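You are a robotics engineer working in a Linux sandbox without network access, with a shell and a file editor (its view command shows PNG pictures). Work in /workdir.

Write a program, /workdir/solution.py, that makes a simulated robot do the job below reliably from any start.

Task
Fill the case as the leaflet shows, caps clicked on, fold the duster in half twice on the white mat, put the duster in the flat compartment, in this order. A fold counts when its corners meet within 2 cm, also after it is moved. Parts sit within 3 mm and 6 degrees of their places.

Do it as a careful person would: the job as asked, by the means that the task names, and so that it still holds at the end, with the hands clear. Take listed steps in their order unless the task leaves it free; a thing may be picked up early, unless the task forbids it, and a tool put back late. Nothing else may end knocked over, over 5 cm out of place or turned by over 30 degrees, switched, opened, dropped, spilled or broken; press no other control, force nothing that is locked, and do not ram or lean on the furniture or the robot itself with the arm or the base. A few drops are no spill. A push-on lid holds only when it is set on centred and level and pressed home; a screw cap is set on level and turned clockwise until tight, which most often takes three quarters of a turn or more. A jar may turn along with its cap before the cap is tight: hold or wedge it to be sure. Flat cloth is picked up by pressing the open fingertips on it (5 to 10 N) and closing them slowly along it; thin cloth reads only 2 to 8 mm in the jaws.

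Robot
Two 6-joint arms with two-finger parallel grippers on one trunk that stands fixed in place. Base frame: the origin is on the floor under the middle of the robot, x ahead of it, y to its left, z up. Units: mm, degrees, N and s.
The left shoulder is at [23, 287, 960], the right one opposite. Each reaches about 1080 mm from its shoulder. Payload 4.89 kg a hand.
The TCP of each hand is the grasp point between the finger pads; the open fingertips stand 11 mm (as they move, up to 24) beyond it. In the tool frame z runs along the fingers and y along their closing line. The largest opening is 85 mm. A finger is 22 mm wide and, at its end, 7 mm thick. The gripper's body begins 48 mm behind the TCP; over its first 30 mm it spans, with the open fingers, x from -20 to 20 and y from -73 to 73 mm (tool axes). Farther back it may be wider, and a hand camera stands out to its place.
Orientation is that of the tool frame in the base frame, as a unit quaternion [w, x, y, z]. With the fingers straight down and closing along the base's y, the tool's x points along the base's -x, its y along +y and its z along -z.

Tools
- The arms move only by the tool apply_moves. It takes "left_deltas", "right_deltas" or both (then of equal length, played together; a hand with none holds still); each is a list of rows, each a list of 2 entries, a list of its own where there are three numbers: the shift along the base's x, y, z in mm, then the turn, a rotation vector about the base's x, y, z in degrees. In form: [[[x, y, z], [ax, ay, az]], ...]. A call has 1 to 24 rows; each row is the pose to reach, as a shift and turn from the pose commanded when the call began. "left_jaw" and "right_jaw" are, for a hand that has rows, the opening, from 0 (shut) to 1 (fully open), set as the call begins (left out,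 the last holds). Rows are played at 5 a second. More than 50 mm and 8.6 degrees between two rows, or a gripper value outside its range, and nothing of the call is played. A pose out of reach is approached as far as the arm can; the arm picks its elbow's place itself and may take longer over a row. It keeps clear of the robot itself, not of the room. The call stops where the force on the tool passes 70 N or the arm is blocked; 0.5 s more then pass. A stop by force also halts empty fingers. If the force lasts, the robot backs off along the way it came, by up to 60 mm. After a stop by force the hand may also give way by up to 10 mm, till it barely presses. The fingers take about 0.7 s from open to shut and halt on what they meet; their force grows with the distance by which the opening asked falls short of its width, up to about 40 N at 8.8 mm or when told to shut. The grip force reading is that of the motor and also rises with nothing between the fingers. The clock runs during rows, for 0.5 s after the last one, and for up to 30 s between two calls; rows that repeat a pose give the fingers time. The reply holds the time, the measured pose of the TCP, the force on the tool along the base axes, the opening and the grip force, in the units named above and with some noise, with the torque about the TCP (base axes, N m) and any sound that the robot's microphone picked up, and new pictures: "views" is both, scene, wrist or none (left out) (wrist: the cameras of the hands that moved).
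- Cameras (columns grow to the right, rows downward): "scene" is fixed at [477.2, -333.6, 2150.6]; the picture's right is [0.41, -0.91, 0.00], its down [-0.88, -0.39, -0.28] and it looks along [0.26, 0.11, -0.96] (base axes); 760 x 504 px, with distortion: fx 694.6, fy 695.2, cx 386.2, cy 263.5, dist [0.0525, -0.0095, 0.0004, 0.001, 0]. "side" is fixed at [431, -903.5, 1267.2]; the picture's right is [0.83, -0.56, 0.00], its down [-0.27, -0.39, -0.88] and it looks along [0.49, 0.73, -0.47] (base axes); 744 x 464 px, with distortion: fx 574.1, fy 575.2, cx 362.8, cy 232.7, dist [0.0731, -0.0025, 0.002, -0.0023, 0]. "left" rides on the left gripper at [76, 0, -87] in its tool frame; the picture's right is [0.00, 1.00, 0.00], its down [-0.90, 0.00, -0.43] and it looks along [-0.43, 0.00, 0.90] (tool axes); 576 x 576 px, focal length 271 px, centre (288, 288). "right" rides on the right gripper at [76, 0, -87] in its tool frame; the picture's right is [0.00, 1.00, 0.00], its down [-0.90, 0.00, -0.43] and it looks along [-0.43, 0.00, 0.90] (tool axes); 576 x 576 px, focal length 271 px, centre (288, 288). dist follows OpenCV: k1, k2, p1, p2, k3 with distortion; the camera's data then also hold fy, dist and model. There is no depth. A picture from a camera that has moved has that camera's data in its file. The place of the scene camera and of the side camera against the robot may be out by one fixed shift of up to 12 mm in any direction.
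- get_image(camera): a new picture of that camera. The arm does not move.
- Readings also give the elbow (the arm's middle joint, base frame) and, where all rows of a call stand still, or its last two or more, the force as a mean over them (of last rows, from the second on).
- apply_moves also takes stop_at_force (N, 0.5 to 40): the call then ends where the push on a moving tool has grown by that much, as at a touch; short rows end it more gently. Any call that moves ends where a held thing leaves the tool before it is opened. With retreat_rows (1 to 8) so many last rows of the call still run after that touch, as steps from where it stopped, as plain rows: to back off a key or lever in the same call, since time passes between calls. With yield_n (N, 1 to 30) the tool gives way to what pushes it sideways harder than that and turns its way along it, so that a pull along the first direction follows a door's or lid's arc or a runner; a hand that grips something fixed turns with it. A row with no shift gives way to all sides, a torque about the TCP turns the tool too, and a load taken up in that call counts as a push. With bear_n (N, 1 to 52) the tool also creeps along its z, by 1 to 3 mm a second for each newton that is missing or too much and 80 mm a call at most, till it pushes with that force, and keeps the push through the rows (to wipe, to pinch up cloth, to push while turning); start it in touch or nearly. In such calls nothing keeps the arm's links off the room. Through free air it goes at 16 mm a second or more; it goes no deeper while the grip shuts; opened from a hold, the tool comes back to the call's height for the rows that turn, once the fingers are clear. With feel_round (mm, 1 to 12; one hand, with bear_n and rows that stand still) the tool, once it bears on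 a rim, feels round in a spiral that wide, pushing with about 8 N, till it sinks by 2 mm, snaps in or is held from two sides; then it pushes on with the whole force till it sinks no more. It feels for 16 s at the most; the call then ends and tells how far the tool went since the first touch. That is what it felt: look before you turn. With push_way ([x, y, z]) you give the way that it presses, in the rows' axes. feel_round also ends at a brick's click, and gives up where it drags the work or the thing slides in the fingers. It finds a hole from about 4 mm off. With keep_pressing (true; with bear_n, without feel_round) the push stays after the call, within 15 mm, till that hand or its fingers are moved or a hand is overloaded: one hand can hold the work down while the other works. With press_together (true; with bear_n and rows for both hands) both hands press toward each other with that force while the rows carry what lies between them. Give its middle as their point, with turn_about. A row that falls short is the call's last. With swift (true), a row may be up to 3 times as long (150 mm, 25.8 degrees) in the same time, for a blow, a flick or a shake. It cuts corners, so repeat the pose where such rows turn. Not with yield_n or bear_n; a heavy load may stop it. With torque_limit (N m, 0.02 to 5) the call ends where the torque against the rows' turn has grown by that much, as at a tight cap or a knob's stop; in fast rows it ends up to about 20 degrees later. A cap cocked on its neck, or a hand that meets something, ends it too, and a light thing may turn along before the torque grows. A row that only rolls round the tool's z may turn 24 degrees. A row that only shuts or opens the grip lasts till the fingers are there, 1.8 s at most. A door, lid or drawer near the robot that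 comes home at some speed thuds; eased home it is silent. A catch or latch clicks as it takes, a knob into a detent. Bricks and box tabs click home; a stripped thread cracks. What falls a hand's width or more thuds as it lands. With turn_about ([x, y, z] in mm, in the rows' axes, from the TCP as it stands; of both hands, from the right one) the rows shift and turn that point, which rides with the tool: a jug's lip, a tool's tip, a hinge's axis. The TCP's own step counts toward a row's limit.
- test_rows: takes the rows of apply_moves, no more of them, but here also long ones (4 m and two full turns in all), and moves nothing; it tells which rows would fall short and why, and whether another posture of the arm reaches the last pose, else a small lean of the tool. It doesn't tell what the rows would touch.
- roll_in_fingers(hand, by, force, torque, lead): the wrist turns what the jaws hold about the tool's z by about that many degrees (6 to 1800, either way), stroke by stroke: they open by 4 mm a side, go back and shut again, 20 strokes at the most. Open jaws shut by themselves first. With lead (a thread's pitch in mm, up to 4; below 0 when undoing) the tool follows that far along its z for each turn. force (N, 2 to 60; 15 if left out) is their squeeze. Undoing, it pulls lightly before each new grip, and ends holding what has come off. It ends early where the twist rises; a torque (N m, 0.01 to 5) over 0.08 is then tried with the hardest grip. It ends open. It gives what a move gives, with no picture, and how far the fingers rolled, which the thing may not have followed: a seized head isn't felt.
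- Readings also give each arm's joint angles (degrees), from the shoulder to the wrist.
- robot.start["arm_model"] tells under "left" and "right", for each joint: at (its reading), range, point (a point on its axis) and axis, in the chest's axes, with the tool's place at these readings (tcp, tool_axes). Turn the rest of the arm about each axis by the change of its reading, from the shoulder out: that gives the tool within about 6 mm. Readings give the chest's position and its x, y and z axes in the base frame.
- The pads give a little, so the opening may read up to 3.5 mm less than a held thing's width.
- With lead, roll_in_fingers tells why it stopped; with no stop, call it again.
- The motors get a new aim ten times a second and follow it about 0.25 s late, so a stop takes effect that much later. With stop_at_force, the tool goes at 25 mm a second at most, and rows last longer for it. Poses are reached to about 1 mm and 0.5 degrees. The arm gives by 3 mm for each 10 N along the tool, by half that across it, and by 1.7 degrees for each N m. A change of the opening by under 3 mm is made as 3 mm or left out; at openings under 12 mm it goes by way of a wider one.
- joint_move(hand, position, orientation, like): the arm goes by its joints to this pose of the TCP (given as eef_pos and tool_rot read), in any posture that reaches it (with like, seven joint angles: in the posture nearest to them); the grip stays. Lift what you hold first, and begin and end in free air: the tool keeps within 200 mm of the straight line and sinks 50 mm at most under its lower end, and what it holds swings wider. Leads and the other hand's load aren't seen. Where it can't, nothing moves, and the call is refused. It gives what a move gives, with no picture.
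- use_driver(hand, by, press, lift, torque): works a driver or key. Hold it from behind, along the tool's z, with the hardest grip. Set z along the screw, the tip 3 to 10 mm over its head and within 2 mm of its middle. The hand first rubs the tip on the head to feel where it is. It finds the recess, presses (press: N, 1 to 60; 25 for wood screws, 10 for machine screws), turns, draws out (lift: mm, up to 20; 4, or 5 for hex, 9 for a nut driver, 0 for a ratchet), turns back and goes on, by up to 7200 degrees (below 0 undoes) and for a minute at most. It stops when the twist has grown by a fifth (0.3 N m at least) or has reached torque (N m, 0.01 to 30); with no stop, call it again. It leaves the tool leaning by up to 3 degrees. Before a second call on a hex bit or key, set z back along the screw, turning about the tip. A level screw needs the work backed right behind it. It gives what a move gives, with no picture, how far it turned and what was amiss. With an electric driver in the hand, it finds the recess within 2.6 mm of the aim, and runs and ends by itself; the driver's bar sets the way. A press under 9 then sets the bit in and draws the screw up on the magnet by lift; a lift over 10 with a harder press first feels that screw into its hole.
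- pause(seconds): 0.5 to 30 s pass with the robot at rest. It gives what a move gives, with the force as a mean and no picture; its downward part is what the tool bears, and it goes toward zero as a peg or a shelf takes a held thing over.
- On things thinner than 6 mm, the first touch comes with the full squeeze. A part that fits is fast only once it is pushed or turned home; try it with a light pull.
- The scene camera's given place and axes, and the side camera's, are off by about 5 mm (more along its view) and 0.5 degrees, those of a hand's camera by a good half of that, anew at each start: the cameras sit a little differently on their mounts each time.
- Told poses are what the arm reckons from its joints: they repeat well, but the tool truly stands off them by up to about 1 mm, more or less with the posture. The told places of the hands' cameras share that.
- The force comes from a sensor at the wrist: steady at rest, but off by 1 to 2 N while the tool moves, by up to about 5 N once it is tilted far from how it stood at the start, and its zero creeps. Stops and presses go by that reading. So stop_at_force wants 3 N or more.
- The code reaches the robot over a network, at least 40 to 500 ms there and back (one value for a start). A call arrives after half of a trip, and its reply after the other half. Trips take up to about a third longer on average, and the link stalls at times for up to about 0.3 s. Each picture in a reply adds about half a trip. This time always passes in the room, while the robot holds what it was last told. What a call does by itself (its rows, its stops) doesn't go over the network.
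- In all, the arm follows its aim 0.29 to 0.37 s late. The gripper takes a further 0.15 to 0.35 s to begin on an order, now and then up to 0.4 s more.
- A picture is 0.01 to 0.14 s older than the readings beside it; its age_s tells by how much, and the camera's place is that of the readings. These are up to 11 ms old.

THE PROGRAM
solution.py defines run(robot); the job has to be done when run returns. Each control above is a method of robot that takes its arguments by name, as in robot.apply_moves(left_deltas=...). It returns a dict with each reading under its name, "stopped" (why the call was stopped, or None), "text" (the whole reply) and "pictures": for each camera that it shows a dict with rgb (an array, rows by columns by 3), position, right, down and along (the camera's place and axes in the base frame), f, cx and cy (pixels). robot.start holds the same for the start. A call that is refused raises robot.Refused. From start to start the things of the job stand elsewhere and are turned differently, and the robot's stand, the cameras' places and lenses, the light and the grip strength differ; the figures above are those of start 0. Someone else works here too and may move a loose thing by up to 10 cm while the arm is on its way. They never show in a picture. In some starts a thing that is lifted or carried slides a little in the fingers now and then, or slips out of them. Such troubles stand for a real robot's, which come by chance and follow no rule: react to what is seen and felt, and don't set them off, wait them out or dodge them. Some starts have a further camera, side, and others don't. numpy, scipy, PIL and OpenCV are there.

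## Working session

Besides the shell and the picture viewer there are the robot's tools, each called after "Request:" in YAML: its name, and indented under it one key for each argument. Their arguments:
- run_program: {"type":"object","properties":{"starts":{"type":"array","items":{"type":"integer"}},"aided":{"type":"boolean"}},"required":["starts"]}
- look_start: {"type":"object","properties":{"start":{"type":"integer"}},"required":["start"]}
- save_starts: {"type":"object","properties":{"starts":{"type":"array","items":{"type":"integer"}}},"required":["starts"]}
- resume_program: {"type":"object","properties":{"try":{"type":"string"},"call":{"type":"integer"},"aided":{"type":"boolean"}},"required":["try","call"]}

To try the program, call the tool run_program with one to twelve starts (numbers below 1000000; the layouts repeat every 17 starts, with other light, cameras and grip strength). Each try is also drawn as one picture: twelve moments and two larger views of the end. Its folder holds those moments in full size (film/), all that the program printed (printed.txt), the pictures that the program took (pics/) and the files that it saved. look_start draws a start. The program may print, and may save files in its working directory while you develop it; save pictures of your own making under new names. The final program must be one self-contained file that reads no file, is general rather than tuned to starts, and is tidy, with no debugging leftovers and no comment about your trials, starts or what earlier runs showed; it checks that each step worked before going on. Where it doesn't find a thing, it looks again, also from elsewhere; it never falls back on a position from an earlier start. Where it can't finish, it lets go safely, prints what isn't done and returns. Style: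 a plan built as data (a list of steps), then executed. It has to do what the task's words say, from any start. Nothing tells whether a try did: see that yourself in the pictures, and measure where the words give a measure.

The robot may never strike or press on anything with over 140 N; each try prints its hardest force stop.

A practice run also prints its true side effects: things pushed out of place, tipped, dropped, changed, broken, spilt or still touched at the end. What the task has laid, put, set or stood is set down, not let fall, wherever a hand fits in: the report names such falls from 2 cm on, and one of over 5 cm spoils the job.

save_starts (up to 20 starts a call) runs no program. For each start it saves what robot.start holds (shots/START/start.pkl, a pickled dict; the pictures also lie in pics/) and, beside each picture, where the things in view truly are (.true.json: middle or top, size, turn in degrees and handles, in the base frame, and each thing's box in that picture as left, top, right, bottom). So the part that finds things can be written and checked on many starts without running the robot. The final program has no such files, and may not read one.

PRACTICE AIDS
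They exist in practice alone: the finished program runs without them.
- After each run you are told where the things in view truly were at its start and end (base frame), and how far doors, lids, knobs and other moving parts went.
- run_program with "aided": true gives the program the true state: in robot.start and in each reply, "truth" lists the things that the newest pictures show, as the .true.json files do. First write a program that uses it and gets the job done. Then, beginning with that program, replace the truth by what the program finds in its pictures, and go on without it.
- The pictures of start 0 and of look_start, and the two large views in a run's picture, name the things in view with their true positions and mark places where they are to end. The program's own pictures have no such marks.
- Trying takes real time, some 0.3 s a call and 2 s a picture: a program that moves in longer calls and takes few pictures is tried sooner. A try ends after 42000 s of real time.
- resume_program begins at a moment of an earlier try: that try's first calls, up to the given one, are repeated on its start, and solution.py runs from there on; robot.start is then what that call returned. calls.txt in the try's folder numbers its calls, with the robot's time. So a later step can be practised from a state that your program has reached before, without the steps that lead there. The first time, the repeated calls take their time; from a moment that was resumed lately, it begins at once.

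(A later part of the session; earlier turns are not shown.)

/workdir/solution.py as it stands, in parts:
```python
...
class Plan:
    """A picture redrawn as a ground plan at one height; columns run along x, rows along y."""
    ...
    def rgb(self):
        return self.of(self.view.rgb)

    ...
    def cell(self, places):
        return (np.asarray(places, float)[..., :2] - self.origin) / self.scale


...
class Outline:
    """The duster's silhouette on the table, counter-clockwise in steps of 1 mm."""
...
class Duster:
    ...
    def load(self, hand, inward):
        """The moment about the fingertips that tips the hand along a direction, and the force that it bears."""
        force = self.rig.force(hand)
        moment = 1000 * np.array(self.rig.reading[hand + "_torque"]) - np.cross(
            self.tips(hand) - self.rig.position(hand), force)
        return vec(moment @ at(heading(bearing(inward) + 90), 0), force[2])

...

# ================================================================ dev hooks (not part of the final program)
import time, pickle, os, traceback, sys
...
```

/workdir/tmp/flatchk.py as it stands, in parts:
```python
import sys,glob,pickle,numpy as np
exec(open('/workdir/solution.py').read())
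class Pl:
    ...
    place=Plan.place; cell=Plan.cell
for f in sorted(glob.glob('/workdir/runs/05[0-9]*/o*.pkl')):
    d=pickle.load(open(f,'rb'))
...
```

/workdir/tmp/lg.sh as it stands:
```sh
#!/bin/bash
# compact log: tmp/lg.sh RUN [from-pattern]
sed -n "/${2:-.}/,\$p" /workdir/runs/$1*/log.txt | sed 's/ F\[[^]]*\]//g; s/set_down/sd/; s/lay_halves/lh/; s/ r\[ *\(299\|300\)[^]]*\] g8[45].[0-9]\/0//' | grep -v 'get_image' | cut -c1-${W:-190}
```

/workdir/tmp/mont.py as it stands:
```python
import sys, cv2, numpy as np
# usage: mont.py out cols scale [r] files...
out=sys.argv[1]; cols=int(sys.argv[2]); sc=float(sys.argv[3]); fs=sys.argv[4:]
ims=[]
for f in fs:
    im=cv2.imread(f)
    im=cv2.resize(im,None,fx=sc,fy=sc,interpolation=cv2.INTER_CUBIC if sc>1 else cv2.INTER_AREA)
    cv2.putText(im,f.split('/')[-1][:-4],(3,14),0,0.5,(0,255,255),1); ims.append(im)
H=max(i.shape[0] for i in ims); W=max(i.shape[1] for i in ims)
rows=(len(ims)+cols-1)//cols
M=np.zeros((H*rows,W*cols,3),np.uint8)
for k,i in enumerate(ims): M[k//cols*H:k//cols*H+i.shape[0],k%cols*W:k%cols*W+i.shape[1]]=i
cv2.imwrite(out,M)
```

```bash
cd /workdir && python3 tmp/mont.py tmp/m.png 4 0.8 runs/057_start17/o100.png runs/057_start17/o116.png runs/057_start17/o133.png runs/057_start20/o111.png runs/057_start20/o127.png runs/057_start20/o145.png runs/057_start28/o129.png runs/057_start28/o147.png; W=230 tmp/lg.sh 057_start28 '===== stow' | head -40
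```

```text
===== stow []
#130 t=287 r=2483 stow/follow_case  l[810.5  10.7 923.5] g85.2/0 [[744,344,744],[743,336,744],[743,337,745],[743,345,743]] 0.26 z756 
  >> follow_case (array([768.5,  10.6]), 0.7)
#132 t=290 r=2492 take_fold/sd  l[667.3 214.7 803.8] g44.4/0 [[744,344,744],[743,336,744],[743,337,745],[743,345,743]] 0.26 z756 
#133 t=292 r=2501 take_fold/sd  l[667.5 213.6 771.7] g44.4/0 [[744,344,744],[743,336,744],[743,337,745],[743,345,743]] 0.26 z756 
#134 t=294 r=2516 sd/bear  l[667.5 213.6 766.6] g44.4/0 [[744,344,744],[743,336,744],[743,337,745],[743,345,743]] 0.26 z755 
#135 t=295 r=2536 sd/bear  l[667.4 213.8 764. ] g44.9/1 [[744,344,744],[743,336,744],[743,337,745],[743,345,743]] 0.26 z756 
#136 t=297 r=2565 take_fold/bear  l[668.  218.1 765. ] g36.4/2 [[744,344,744],[743,336,744],[743,337,745],[743,345,743]] 0.26 z756 
#137 t=299 r=2595 take_fold/bear  l[668.1 222.5 765.8] g28.8/1 [[744,344,744],[743,336,744],[743,337,745],[743,345,743]] 0.26 z756 
#138 t=300 r=2620 take_fold/bear  l[668.1 224.7 766.6] g20.8/2 [[744,344,744],[743,336,744],[743,336,745],[743,345,743]] 0.26 z759 
#139 t=302 r=2649 take_fold/bear  l[668.5 227.1 767. ] g12.8/7 [[744,344,744],[743,336,744],[743,335,745],[743,345,743]] 0.25 z759 
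#140 t=304 r=2698 take_fold/bear  l[668.3 233.4 766.8] g4.8/8 [[743,346,744],[743,339,744],[743,338,745],[743,345,743]] 0.24 z756 
#141 t=305 r=2745 take_fold/bear  l[668.6 235.  767. ] g4.8/9 [[743,347,744],[743,339,744],[742,339,745],[743,345,743]] 0.24 z756 
#142 t=307 r=2774 take_fold/carry  l[668.4 232.7 772.9] g4.3/8 [[743,347,744],[743,338,744],[742,338,745],[743,345,743]] 0.24 z762 
  >> take_fold True D23 L4.3/8
#143 t=311 r=2819 stow/carry  l[695.7 -40.3 778.8] g4.3/8 [[753,97,747],[759,72,747],[759,72,748],[754,97,746]] 0.26 z769 
#144 t=313 r=2837 stow/let_go  l[695.7 -40.1 778.9] g14.4/0 [[753,97,747],[759,72,747],[759,72,748],[754,97,746]] 0.27 z763 
#145 t=314 r=2845 stow/let_go  l[696.7 -40.6 839.2] g14.4/0 [[753,97,747],[759,72,747],[759,72,748],[754,97,746]] 0.27 z760 
#146 t=316 r=2849 check_quarters/look  l[753.4  10.2 893.4] g85.2/0 [[753,97,747],[759,72,747],[759,72,748],[754,97,746]] 0.27 z760 
OUTLINE o147 cover 0.268 whole True ear 12 
  QUAD sides [136, 146, 135, 143] gaps [1, 3, 4, 2] TRUE d [1, 1, 26, 26, 26, 26] [[-2,1,5],[4,-24,5],[4,-24,6],[-1,1,4]]
  >> misfit 11.2
#148 t=318 r=2857 stow/follow_case  l[810.5  11.  923.6] g85.2/0 [[753,97,747],[759,72,747],[759,72,748],[754,97,746]] 0.27 z760 
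  >> follow_case (array([768.4,  10.7]), 0.7)
===== put_back []
#150 t=324 r=2871 <lambda>  l[ 329.8  619.1 1079.9] g85.2/0 [[753,97,747],[759,72,747],[759,72,748],[754,97,746]] 0.27 z760 
NOTE Done.
```

View /workdir/tmp/m.png

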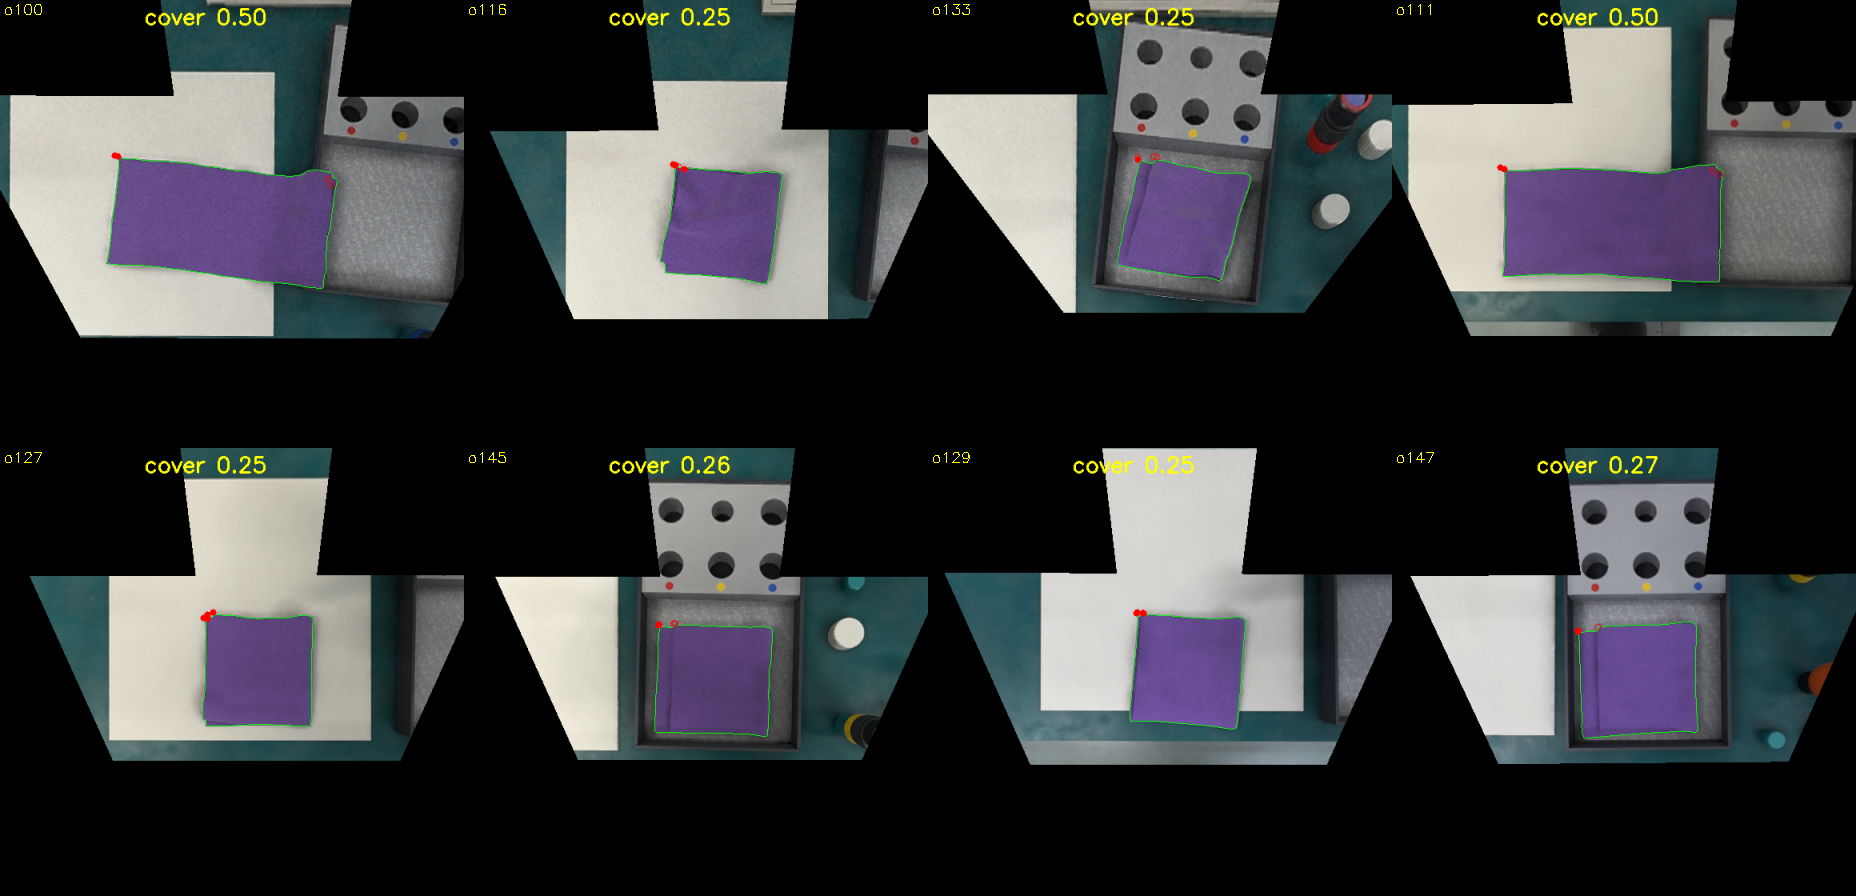

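```bash
cd /workdir && python3 tmp/mont.py tmp/m.png 5 0.65 runs/057_start21/o105.png runs/057_start21/o128.png runs/057_start21/o144.png runs/057_start21/o212.png runs/057_start21/o219.png runs/057_start21/o226.png runs/057_start26/o102.png runs/057_start26/o125.png runs/057_start26/o138.png runs/057_start26/o220.png runs/057_start23/o081.png runs/057_start23/o089.png runs/057_start23/o096.png runs/057_start23/o11*.png; W=250 tmp/lg.sh 057_start26 '===== halve' | head -42
```

```text
===== halve []
#103 t=214 r=2313 halve/follow_case  l[ 790.8 -106.8  928.4] g85.3/0 [[845,238,743],[775,39,743],[578,227,743],[775,416,741]] 0.89 z765 
  >> follow_case (array([ 777. , -107.3]), -0.4)
#105 t=219 r=2327 pinch/sd  l[822.4 126.3 889.9] g44.4/0 r[ 517.4 -216.5  956.5] g44.0/0 [[845,238,743],[775,39,743],[578,227,743],[775,416,741]] 0.89 z765 
#106 t=222 r=2336 pinch/sd  l[847.9 309.5 805. ] g44.4/0 r[687.6 147.8 803.8] g44.0/0 [[845,238,743],[775,39,743],[578,227,743],[775,416,741]] 0.89 z765 
#107 t=225 r=2350 pinch/sd  l[846.9 309.9 768.3] g44.4/0 r[685.6 148.5 769.7] g44.0/0 [[845,238,743],[775,39,743],[578,227,743],[775,416,741]] 0.89 z765 
#108 t=227 r=2371 sd/bear  l[847.1 309.6 764.2] g44.8/3 r[686.6 148.1 764.5] g44.8/3 [[845,240,744],[775,39,743],[578,227,743],[775,416,741]] 0.89 z765 
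#109 t=229 r=2394 pinch/bear  l[847.6 310.  765.6] g32.3/0 r[687.  148.6 765.9] g34.4/5 [[851,248,744],[773,39,743],[580,224,743],[778,414,741]] 0.88 z765 
#110 t=231 r=2416 pinch/bear  l[849.1 308.2 766.4] g21.6/3 r[687.  148.  766.9] g20.4/3 [[852,251,750],[766,39,743],[584,218,743],[782,410,741]] 0.86 z765 
#111 t=232 r=2438 pinch/bear  l[848.1 309.  766.8] g11.2/3 r[687.8 147.3 767.1] g12.0/3 [[951,239,741],[762,40,743],[587,214,743],[783,407,741]] 0.90 z758 
#112 t=234 r=2458 pinch/bear  l[846.1 310.3 766.6] g4.8/0 r[687.4 146.6 767. ] g4.3/8 [[950,240,741],[762,40,743],[588,213,743],[783,407,741]] 0.89 z758 
#113 t=235 r=2482 pinch/bear  l[846.7 309.6 766.7] g2.0/29 r[685.8 147.8 767. ] g4.3/7 [[949,241,741],[760,42,743],[588,213,743],[783,407,741]] 0.89 z759 
  >> pinch (True, 'L2.0/29(rise -0.3 lean 0) R4.3/7(rise -0.1 lean 0)')
===== lh [90, 225.87478532093047, 0]
#114 t=237 r=2507 lh/carry  l[845.2 310.1 926.7] g2.0/29 r[683.9 148.9 927.4] g2.0/29 [[868,318,781],[671,128,779],[672,132,780],[858,329,782]] 0.08 z917 
#115 t=239 r=2532 lh/carry  l[778.6 287.6 930.7] g2.0/29 r[778.5  62.  931.3] g2.0/29 [[787,311,785],[786,37,783],[776,41,784],[772,310,786]] 0.09 z920 
#116 t=241 r=2555 lh/carry  l[785.5 288.6 900.1] g2.0/30 r[785.6  61.8 900.3] g2.0/29 [[799,311,755],[797,38,751],[792,41,753],[782,311,756]] 0.09 z889 
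#117 t=244 r=2595 lh/carry  l[635.9 287.7 772. ] g2.0/29 r[636.1  62.  771.6] g2.0/29 [[758,311,743],[760,37,749],[759,39,747],[755,312,743]] 0.48 z761 
===== lh [89.57252154584421, 224.87478532093047, 22.0]
#118 t=246 r=2627 lh/carry  l[635.4 288.1 930.8] g2.0/29 r[636.   62.6 930.9] g2.0/29 [[657,312,787],[660,38,784],[657,41,786],[644,310,786]] 0.16 z920 
#119 t=248 r=2655 lh/carry  l[779.8 224.5 931.2] g2.0/29 r[777.3  -0.1 952.6] g2.0/29 [[795,239,785],[789,-33,808],[772,-30,808],[785,235,784]] 0.11 z941 
#120 t=250 r=2678 lh/carry  l[786.3 224.9 900.3] g2.0/28 r[784.9  -0.  922.3] g2.0/29 [[806,238,755],[801,-33,777],[785,-31,778],[792,236,753]] 0.11 z911 
#121 t=253 r=2722 lh/carry  l[637.  220.2 772. ] g2.0/29 r[635.1  -4.3 795.1] g2.0/29 [[760,240,744],[759,-28,773],[754,-29,771],[758,239,743]] 0.47 z783 
#122 t=255 r=2743 halve/let_go  l[636.9 220.2 772.1] g23.9/0 r[634.8  -4.7 794.7] g23.9/0 [[760,240,744],[761,-16,780],[756,-17,779],[758,239,743]] 0.49 z780 
#123 t=256 r=2750 halve/let_go  l[636.8 220.4 832.1] g23.9/0 r[635.   -4.7 853.9] g23.9/0 [[760,240,744],[761,-16,780],[756,-17,779],[758,239,743]] 0.49 z781 
#124 t=261 r=2761 check_halves/look  l[737.   57.2 953. ] g85.3/0 [[760,240,744],[761,-16,780],[756,-17,779],[758,239,743]] 0.49 z781 
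OUTLINE o125 cover 0.488 whole True ear 14 
  QUAD sides [137, 263, 130, 268] gaps [2, 2, 4, 1] TRUE d [2, 5, 258, 259, 259, 259] [[-2,5,2],[2,12,38],[-3,11,37],[-4,4,1]]
  >> misfit 4.9
===== quarter []
#126 t=263 r=2767 take_end/follow_case  l[ 790.8 -107.5  928.7] g85.3/0 [[760,240,744],[761,-16,780],[756,-17,779],[758,239,743]] 0.49 z781 
  >> follow_case (array([ 777. , -106.9]), -0.4)
#128 t=265 r=2774 quarter/take_end  l[695.9 -35.5 812.7] g44.0/0 [[760,240,744],[761,-16,780],[756,-17,779],[758,239,743]] 0.49 z781 
#129 t=267 r=2777 quarter/take_end  l[695.2 -35.6 782.6] g44.0/0 [[760,240,744],[761,-16,780],[756,-17,779],[758,239,743]] 0.49 z781 
#130 t=269 r=2787 quarter/take_end  l[695.4 -15.4 796.7] g44.0/0 [[760,240,744],[760,-2,769],[754,-4,769],[758,239,743]] 0.45 z772 
#131 t=270 r=2791 quarter/take_end  l[696.2 -21.3 792.6] g30.0/0 [[760,240,744],[759,-2,770],[754,-4,769],[758,239,743]] 0.45 z771 
#132 t=271 r=2794 quarter/take_end  l[695.3 -27.  787.5] g16.0/0 [[760,240,744],[759,-2,770],[754,-4,769],[758,239,743]] 0.45 z771 
#133 t=272 r=2799 quarter/take_end  l[694.9 -30.6 784.2] g4.3/0 [[760,240,744],[759,-2,770],[754,-4,769],[758,239,743]] 0.45 z771 
#134 t=274 r=2805 quarter/take_end  l[695.6 -32.6 782.1] g0.0/24 [[760,240,744],[759,-2,770],[754,-4,769],[758,239,743]] 0.45 z771 
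  >> take_end lean 0 L0.0/24
#135 t=276 r=2811 quarter/let_go  l[695.7 -32.6 782.2] g30.0/0 [[760,240,744],[759,-2,770],[754,-4,769],[758,239,743]] 0.45 z771 
#136 t=277 r=2813 quarter/let_go  l[695.8 -32.7 841.7] g30.0/0 [[760,240,744],[759,-2,770],[754,-4,769],[758,239,743]] 0.45 z771 
```

View /workdir/tmp/m.png

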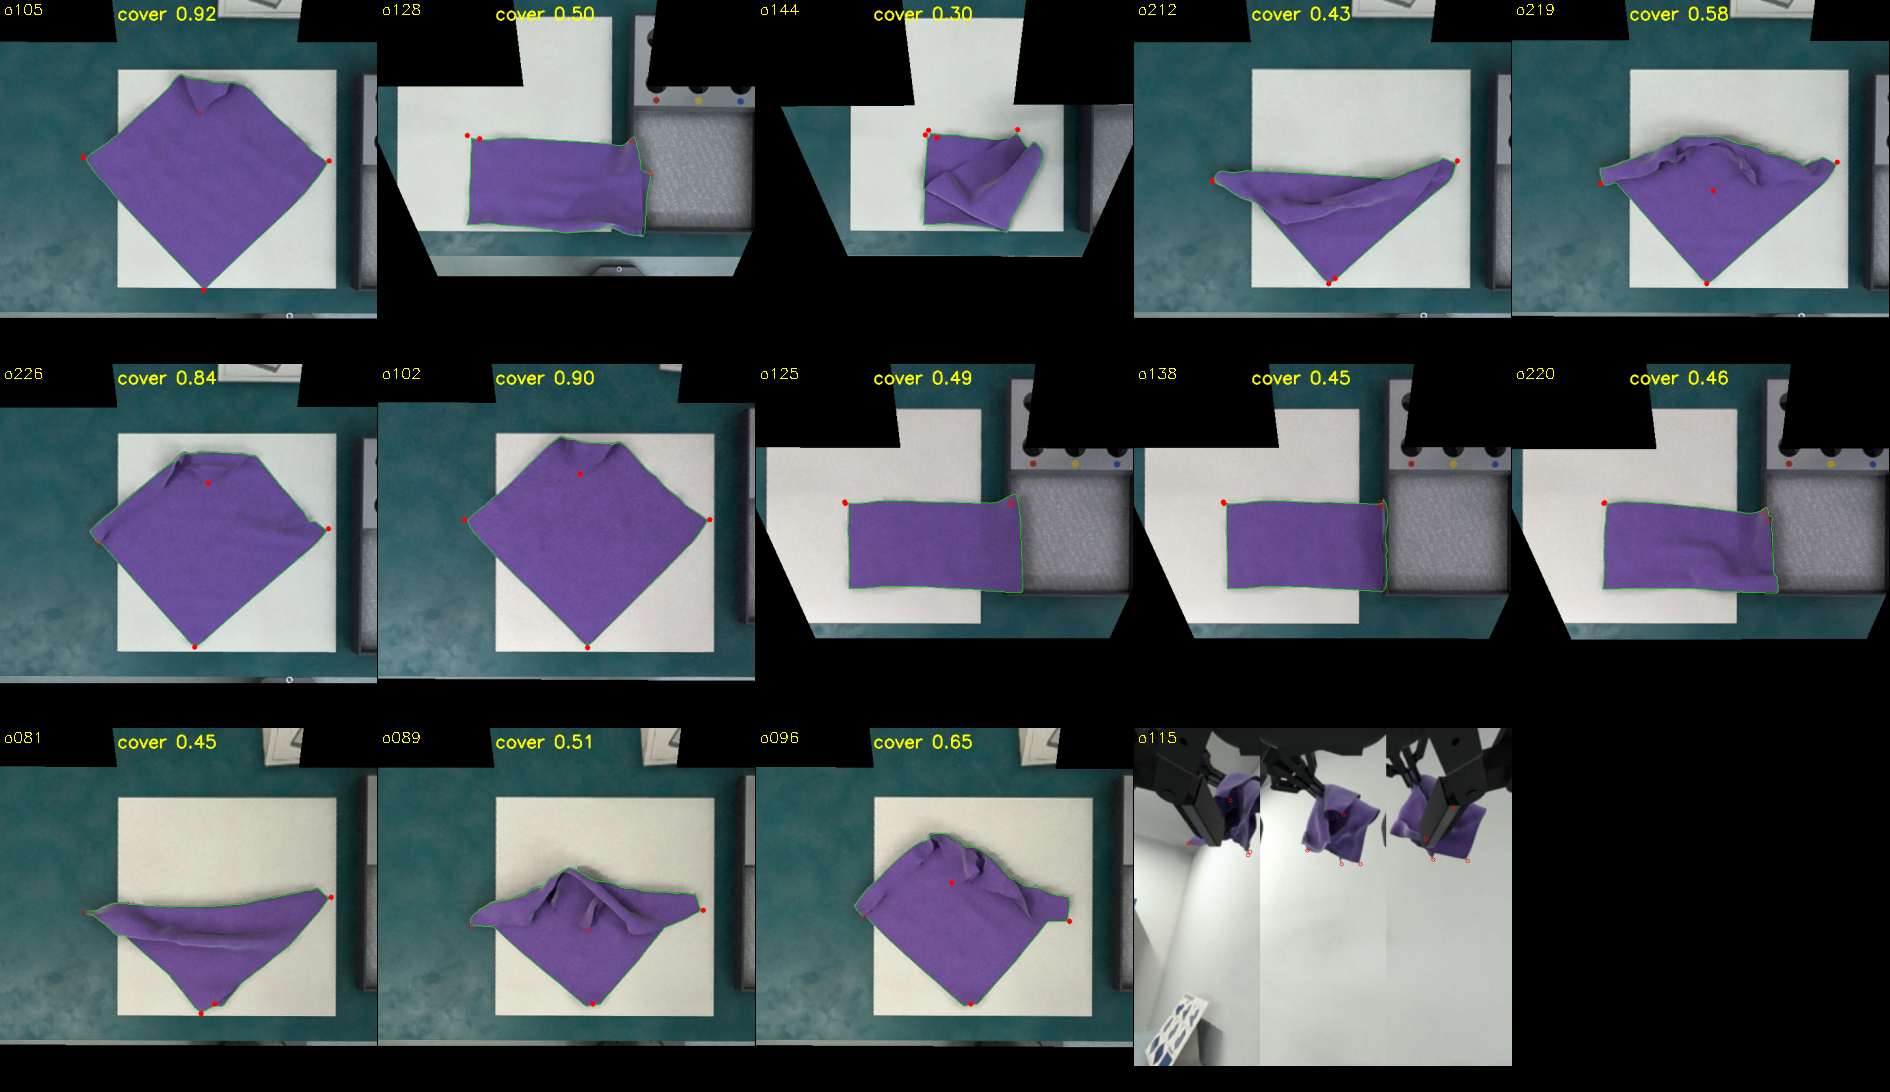

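```bash
cd /workdir && W=250 tmp/lg.sh 057_start21 '===== halve' | head -24 | cut -c1-230; for s in 17 20 21 26 28; do echo == $s; grep -E "follow_case \(array|lh|lay_halves/carry|halve/let_go|take_end" runs/057_start$s/log.txt | sed 's/ F\[[^]]*\]//g' | grep -A3 -E "let_go" -B1 | cut -c1-200 | head -8; done; tmp/lg.sh 057_start23 'DANGLE none' | head -14
```

```text
===== halve []
#106 t=213 r=2189 halve/follow_case  l[725.1   3.3 923.1] g85.2/0 [[516,335,743],[715,142,743],[790,342,747],[720,520,745]] 0.91 z766 
  >> follow_case (array([679.2,   5.2]), -0.9)
#108 t=218 r=2204 pinch/sd  l[762.4 229.1 887.6] g44.4/0 r[ 481.6 -159.6  956.7] g44.4/0 [[516,335,743],[715,142,743],[790,342,747],[720,520,745]] 0.91 z766 
#109 t=222 r=2215 pinch/sd  l[792.  406.9 804.8] g44.4/0 r[624.2 250.3 804. ] g44.4/0 [[516,335,743],[715,142,743],[790,342,747],[720,520,745]] 0.91 z766 
#110 t=224 r=2221 pinch/sd  l[792.2 406.6 768.7] g44.4/0 r[625.1 250.8 769.2] g44.4/0 [[516,335,743],[715,142,743],[790,342,747],[720,520,745]] 0.91 z766 
#111 t=226 r=2236 sd/bear  l[792.3 406.6 764.2] g43.9/2 r[624.5 250.4 764.4] g43.9/3 [[516,334,743],[715,142,743],[790,342,747],[720,520,745]] 0.91 z766 
#112 t=228 r=2254 pinch/bear  l[792.6 406.6 765.5] g32.9/3 r[624.6 252.  765.8] g33.6/5 [[519,327,743],[706,142,743],[789,339,753],[718,519,745]] 0.90 z766 
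#113 t=230 r=2273 pinch/bear  l[792.7 406.2 766.5] g22.3/4 r[624.3 251.9 766.7] g22.8/4 [[522,322,743],[702,144,743],[896,334,742],[719,517,745]] 0.93 z756 
#114 t=232 r=2291 pinch/bear  l[792.3 405.9 766.8] g10.8/3 r[623.9 250.8 766.6] g11.5/4 [[526,315,743],[702,144,743],[894,339,742],[719,514,745]] 0.91 z755 
#115 t=234 r=2319 pinch/bear  l[791.1 408.1 766.5] g4.3/0 r[625.3 251.1 768.7] g6.0/18 [[531,308,743],[701,145,743],[894,340,742],[719,511,745]] 0.89 z756 
#116 t=236 r=2350 pinch/bear  l[790.7 408.  766.5] g1.9/37 r[625.2 248.5 768.6] g1.9/37 [[530,302,743],[698,146,743],[893,339,742],[715,508,745]] 0.87 z757 
  >> pinch (True, 'L1.9/37(rise -0.2 lean 0) R1.9/37(rise 0.2 lean 0)')
===== lh [90, 226.84112217034397, 0]
#117 t=238 r=2379 lh/carry  l[790.7 406.3 928.3] g1.9/36 r[623.5 246.7 926.4] g1.9/37 [[594,225,812],[622,224,778],[814,411,780],[791,416,781]] 0.13 z917 
#118 t=240 r=2409 lh/carry  l[690.8 387.4 930.5] g1.9/36 r[690.9 159.9 930.2] g1.9/37 [[693,122,820],[701,141,782],[710,409,783],[683,395,784]] 0.15 z919 
#119 t=241 r=2436 lh/carry  l[697.8 387.3 900.6] g1.9/36 r[697.9 160.  901. ] g1.9/37 [[696,121,791],[703,140,753],[717,409,753],[687,394,754]] 0.15 z889 
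#120 t=244 r=2480 lh/carry  l[547.9 387.  771.8] g1.9/37 r[548.9 160.2 771.7] g1.9/37 [[621,118,743],[672,138,743],[673,411,744],[670,391,743]] 0.51 z760 
===== lh [89.13845346842277, 225.84112217034397, 22.0]
#121 t=246 r=2507 lh/carry  l[547.8 386.9 931.3] g1.9/37 r[548.1 160.3 930.8] g1.9/37 [[558,122,822],[554,140,782],[574,409,785],[549,394,784]] 0.15 z919 
#122 t=248 r=2531 lh/carry  l[685.2 338.2 930.6] g1.9/37 r[681.1 113.1 953.2] g1.9/37 [[679,66,845],[690,85,808],[689,350,782],[669,335,785]] 0.14 z940 
#123 t=250 r=2552 lh/carry  l[690.5 338.5 900.6] g1.9/37 r[687.4 112.3 921.9] g1.9/37 [[690,66,814],[703,87,777],[703,350,752],[685,335,754]] 0.14 z909 
#124 t=253 r=2591 lh/carry  l[541.6 334.4 772. ] g1.9/37 r[538.5 108.5 794. ] g1.9/37 [[610,68,759],[660,97,772],[668,352,744],[664,333,743]] 0.50 z782 
#125 t=255 r=2616 halve/let_go  l[540.7 334.3 772. ] g24.0/0 r[538.6 108.5 793.9] g24.0/0 [[610,71,756],[660,101,773],[668,352,744],[663,333,743]] 0.50 z789 
== 17
#96 t=239 r=2211 lay_halves/carry  l[773.2 173.6 771.6] g2.0/34 r[747.9 -53.  794. ] g2.0/34 [[899,179,745],[868,-89,764],[860,-94,766],[897,175,743]] 0.48 z783 
#97 t=241 r=2238 halve/let_go  l[773.3 173.5 771.5] g23.9/0 r[748.  -53.1 794. ] g23.9/0 [[898,179,745],[869,-87,768],[861,-92,771],[897,175,743]] 0.50 z778 
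#98 t=242 r=2250 halve/let_go  l[773.7 173.3 831.8] g23.9/0 r[748.2 -53.3 853.6] g23.9/0 [[898,179,745],[869,-87,768],[861,-92,771],[897,175,743]] 0.50 z776 
#101 t=251 r=2275 take_end/follow_case  l[ 833.6 -173.4  925.7] g85.1/0 r[ 300.4 -680.2 1080.4] g85.1/0 [[898,179,745],[869,-87,768],[861,-92,771],[897,175,743]] 0.50 z776 
#102 t=251 r=2278 take_end/follow_case get_image [[898,179,745],[869,-87,768],[861,-92,771],[897,175,743]] 0.50 z776 
  >> follow_case (array([ 878.9, -169.7]), -6.3)
== 20
#107 t=242 r=2007 lay_halves/carry  l[302.5  75.7 772.3] g2.1/31 r[ 298.5 -150.4  793.9] g2.1/31 [[418,-181,762],[423,-172,767],[427,95,744],[425,90,743]] 0.47 z782 
#108 t=244 r=2031 halve/let_go  l[302.6  75.7 772.4] g24.1/0 r[ 298.5 -150.3  793.9] g24.1/0 [[419,-179,766],[423,-170,770],[427,95,744],[425,90,743]] 0.50 z780 
#109 t=245 r=2042 halve/let_go  l[302.5  75.5 832. ] g24.1/0 r[ 297.7 -150.4  854.3] g24.1/0 [[419,-179,766],[423,-170,770],[427,95,744],[425,90,743]] 0.50 z779 
#112 t=253 r=2062 take_end/follow_case  l[ 480.6 -255.3  923.7] g85.0/0 r[ 300.2 -679.6 1079.8] g85.0/0 [[419,-179,766],[423,-170,770],[427,95,744],[425,90,743]] 0.50 z779 
#113 t=253 r=2064 take_end/follow_case get_image [[419,-179,766],[423,-170,770],[427,95,744],[425,90,743]] 0.50 z779 
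  >> follow_case (array([ 438.3, -254.2]), -1.2)
== 21
#124 t=253 r=2591 lay_halves/carry  l[541.6 334.4 772. ] g1.9/37 r[538.5 108.5 794. ] g1.9/37 [[610,68,759],[660,97,772],[668,352,744],[664,333,743]] 0.50 z782 
#125 t=255 r=2616 halve/let_go  l[540.7 334.3 772. ] g24.0/0 r[538.6 108.5 793.9] g24.0/0 [[610,71,756],[660,101,773],[668,352,744],[663,333,743]] 0.50 z789 
#126 t=256 r=2627 halve/let_go  l[541.2 334.3 831.6] g24.0/0 r[537.6 108.5 853.8] g24.0/0 [[610,71,754],[660,100,773],[668,352,744],[663,333,743]] 0.50 z790 
#129 t=264 r=2649 take_end/follow_case  l[720.9   4.3 923.8] g85.2/0 r[ 300.4 -679.9 1080.3] g85.2/0 [[610,71,754],[660,100,773],[668,352,744],[663,333,743]] 0.50 z790 
#130 t=264 r=2651 take_end/follow_case get_image [[610,71,754],[660,100,773],[668,352,744],[663,333,743]] 0.50 z790 
  >> follow_case (array([679.3,   5.1]), -0.8)
== 26
#121 t=253 r=2722 lay_halves/carry  l[637.  220.2 772. ] g2.0/29 r[635.1  -4.3 795.1] g2.0/29 [[760,240,744],[759,-28,773],[754,-29,771],[758,239,743]] 0.47 z783 
#122 t=255 r=2743 halve/let_go  l[636.9 220.2 772.1] g23.9/0 r[634.8  -4.7 794.7] g23.9/0 [[760,240,744],[761,-16,780],[756,-17,779],[758,239,743]] 0.49 z780 
#123 t=256 r=2750 halve/let_go  l[636.8 220.4 832.1] g23.9/0 r[635.   -4.7 853.9] g23.9/0 [[760,240,744],[761,-16,780],[756,-17,779],[758,239,743]] 0.49 z781 
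#126 t=263 r=2767 take_end/follow_case  l[ 790.8 -107.5  928.7] g85.3/0 r[ 300.  -679.9 1079.8] g85.3/0 [[760,240,744],[761,-16,780],[756,-17,779],[758,239,743]] 0.49 z781 
#127 t=263 r=2769 take_end/follow_case get_image [[760,240,744],[761,-16,780],[756,-17,779],[758,239,743]] 0.49 z781 
  >> follow_case (array([ 777. , -106.9]), -0.4)
--
#216 t=440 r=4236 lay_halves/carry  l[636.5 220.7 772.4] g2.0/29 r[634.2  -4.4 794.3] g2.0/29 [[723,-31,771],[758,236,743],[759,235,743],[736,-29,775]] 0.44 z783 
== 28
#109 t=245 r=2165 lay_halves/carry  l[621.1 338.4 772. ] g1.9/33 r[624.6 110.4 794.1] g1.6/33 [[746,346,744],[723,78,758],[724,78,756],[743,345,743]] 0.43 z787 
#110 t=247 r=2193 halve/let_go  l[621.4 338.2 772.3] g24.0/0 r[624.6 110.4 794. ] g23.6/0 [[746,345,744],[725,79,759],[725,79,757],[743,344,743]] 0.46 z783 
#111 t=249 r=2207 halve/let_go  l[621.5 338.1 832.2] g24.0/0 r[624.6 110.4 853.5] g23.6/0 [[743,344,744],[724,78,761],[724,78,759],[743,344,743]] 0.50 z773 
#114 t=257 r=2231 take_end/follow_case  l[810.7  11.1 924.1] g85.2/0 r[ 300.  -679.9 1079.9] g85.2/0 [[743,344,744],[724,78,760],[724,78,759],[743,344,743]] 0.50 z773 
#115 t=257 r=2233 take_end/follow_case get_image [[743,344,744],[724,78,760],[724,78,759],[743,344,743]] 0.50 z773 
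  >> follow_case (array([768.5,  10.9]), 0.7)
DANGLE none
NOTE Could not spread the duster: it could not be hung up by two corners.
===== put_back []
#116 t=270 r=2668 put_down  r[ 359.5 -357.4 1150. ] g84.7/0 [[691,145,1362],[627,102,1414],[595,151,1345],[668,97,1335]] 0.14 z1531 right hand out of reach, approached as far as the arm can:
#117 t=275 r=2728 put_down/carry  l[539.9 190.  795.5] g1.8/40 [[544,195,742],[532,114,746],[452,135,752],[473,163,742]] 0.21 z799 stops so far: 1, the hardest at 92 N
#118 t=277 r=2749 put_down/let_go  l[540.1 189.8 795.8] g49.7/0 [[544,194,743],[528,113,750],[447,135,747],[473,163,742]] 0.22 z802 stops so far: 1, the hardest at 92 N
#119 t=279 r=2759 put_down/let_go  l[540.7 189.9 856.9] g49.7/0 [[544,194,742],[530,114,748],[448,136,751],[473,163,742]] 0.22 z801 stops so far: 1, the hardest at 92 N
#120 t=281 r=2765 <lambda>  l[521.2 229.  997.3] g49.7/0 r[ 359.4 -357.9 1150.2] g84.7/0 [[544,194,743],[530,114,748],[448,136,751],[473,163,742]] 0.22 z801 right hand out of reach, approach
NOTE Not done: spread the duster; fold the duster in half; fold it in half again; put it in the compartment
```

```bash
cd /workdir && grep -h "^#116\|^#120" runs/057_start23/log.txt | cut -c1-700; cat > tmp/zoom.py <<'E'
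import sys,pickle,numpy as np,cv2
exec(open('/workdir/solution.py').read().split('# ================================================================ dev')[0])
class Pl:
    def __init__(s,d): s.rgb=d['rgb'].astype(np.float32); s.seen=d['seen']; s.origin=d['origin']; s.scale=d['scale']
    place=Plan.place; cell=Plan.cell
ims=[]
for f in sys.argv[1:]:
    d=pickle.load(open('/workdir/runs/'+f+'.pkl','rb')); p=Pl(d); o=Outline(p)
    c=p.cell(o.middle).astype(int); H=95
    g=p.rgb.mean(-1); m=np.median(g[c[1]-30:c[1]+30,c[0]-30:c[0]+30])
    im=np.clip((g/m-0.55)/0.7*255,0,255).astype(np.uint8)[c[1]-H:c[1]+H,c[0]-H:c[0]+H]
    im=cv2.cvtColor(cv2.resize(im,None,fx=2.5,fy=2.5,interpolation=cv2.INTER_CUBIC),cv2.COLOR_GRAY2BGR)
    for t in (d['true'] if d['true'] is not None else []): cv2.circle(im,tuple(((p.cell(t)-c+H+.5)*2.5).astype(int).tolist()),3,(0,0,255),1)
    im=np.ascontiguousarray(im.transpose(1,0,2)[::-1,::-1]); cv2.putText(im,f,(5,15),0,0.5,(0,200,0),1); ims.append(im)
while len(ims)%4: ims.append(ims[0]*0)
cv2.imwrite('/workdir/tmp/m.png',np.vstack([np.hstack(ims[i:i+4]) for i in range(0,len(ims),4)]))
E
ls runs/055*/o*.pkl; python3 tmp/zoom.py 057_start17/o116 057_start20/o127 057_start28/o129 056_start8/o359 057_start17/o133 057_start20/o145 057_start28/o147 056_start8/o376
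```

```text
#116 t=270 r=2668 put_down  r[ 359.5 -357.4 1150. ] F[1 1 0] g84.7/0 [[691,145,1362],[627,102,1414],[595,151,1345],[668,97,1335]] 0.14 z1531 right hand out of reach, approached as far as the arm can: row 13 (row 13: the arm would meet the robot's body; short by 20.0 mm and 2.0 degrees) | stops so far: 1, the hardest at 92 N
#120 t=281 r=2765 <lambda>  l[521.2 229.  997.3] F[ 1  1 -1] g49.7/0 r[ 359.4 -357.9 1150.2] F[1 1 0] g84.7/0 [[544,194,743],[530,114,748],[448,136,751],[473,163,742]] 0.22 z801 right hand out of reach, approached as far as the arm can: row 4 (row 4: the arm would meet the robot's body; short by 30.0 mm and 3.0 degrees) | stops so far: 1, the hardest at 92 N
runs/055_start0/o008.pkl
runs/055_start0/o022.pkl
runs/055_start0/o047.pkl
```

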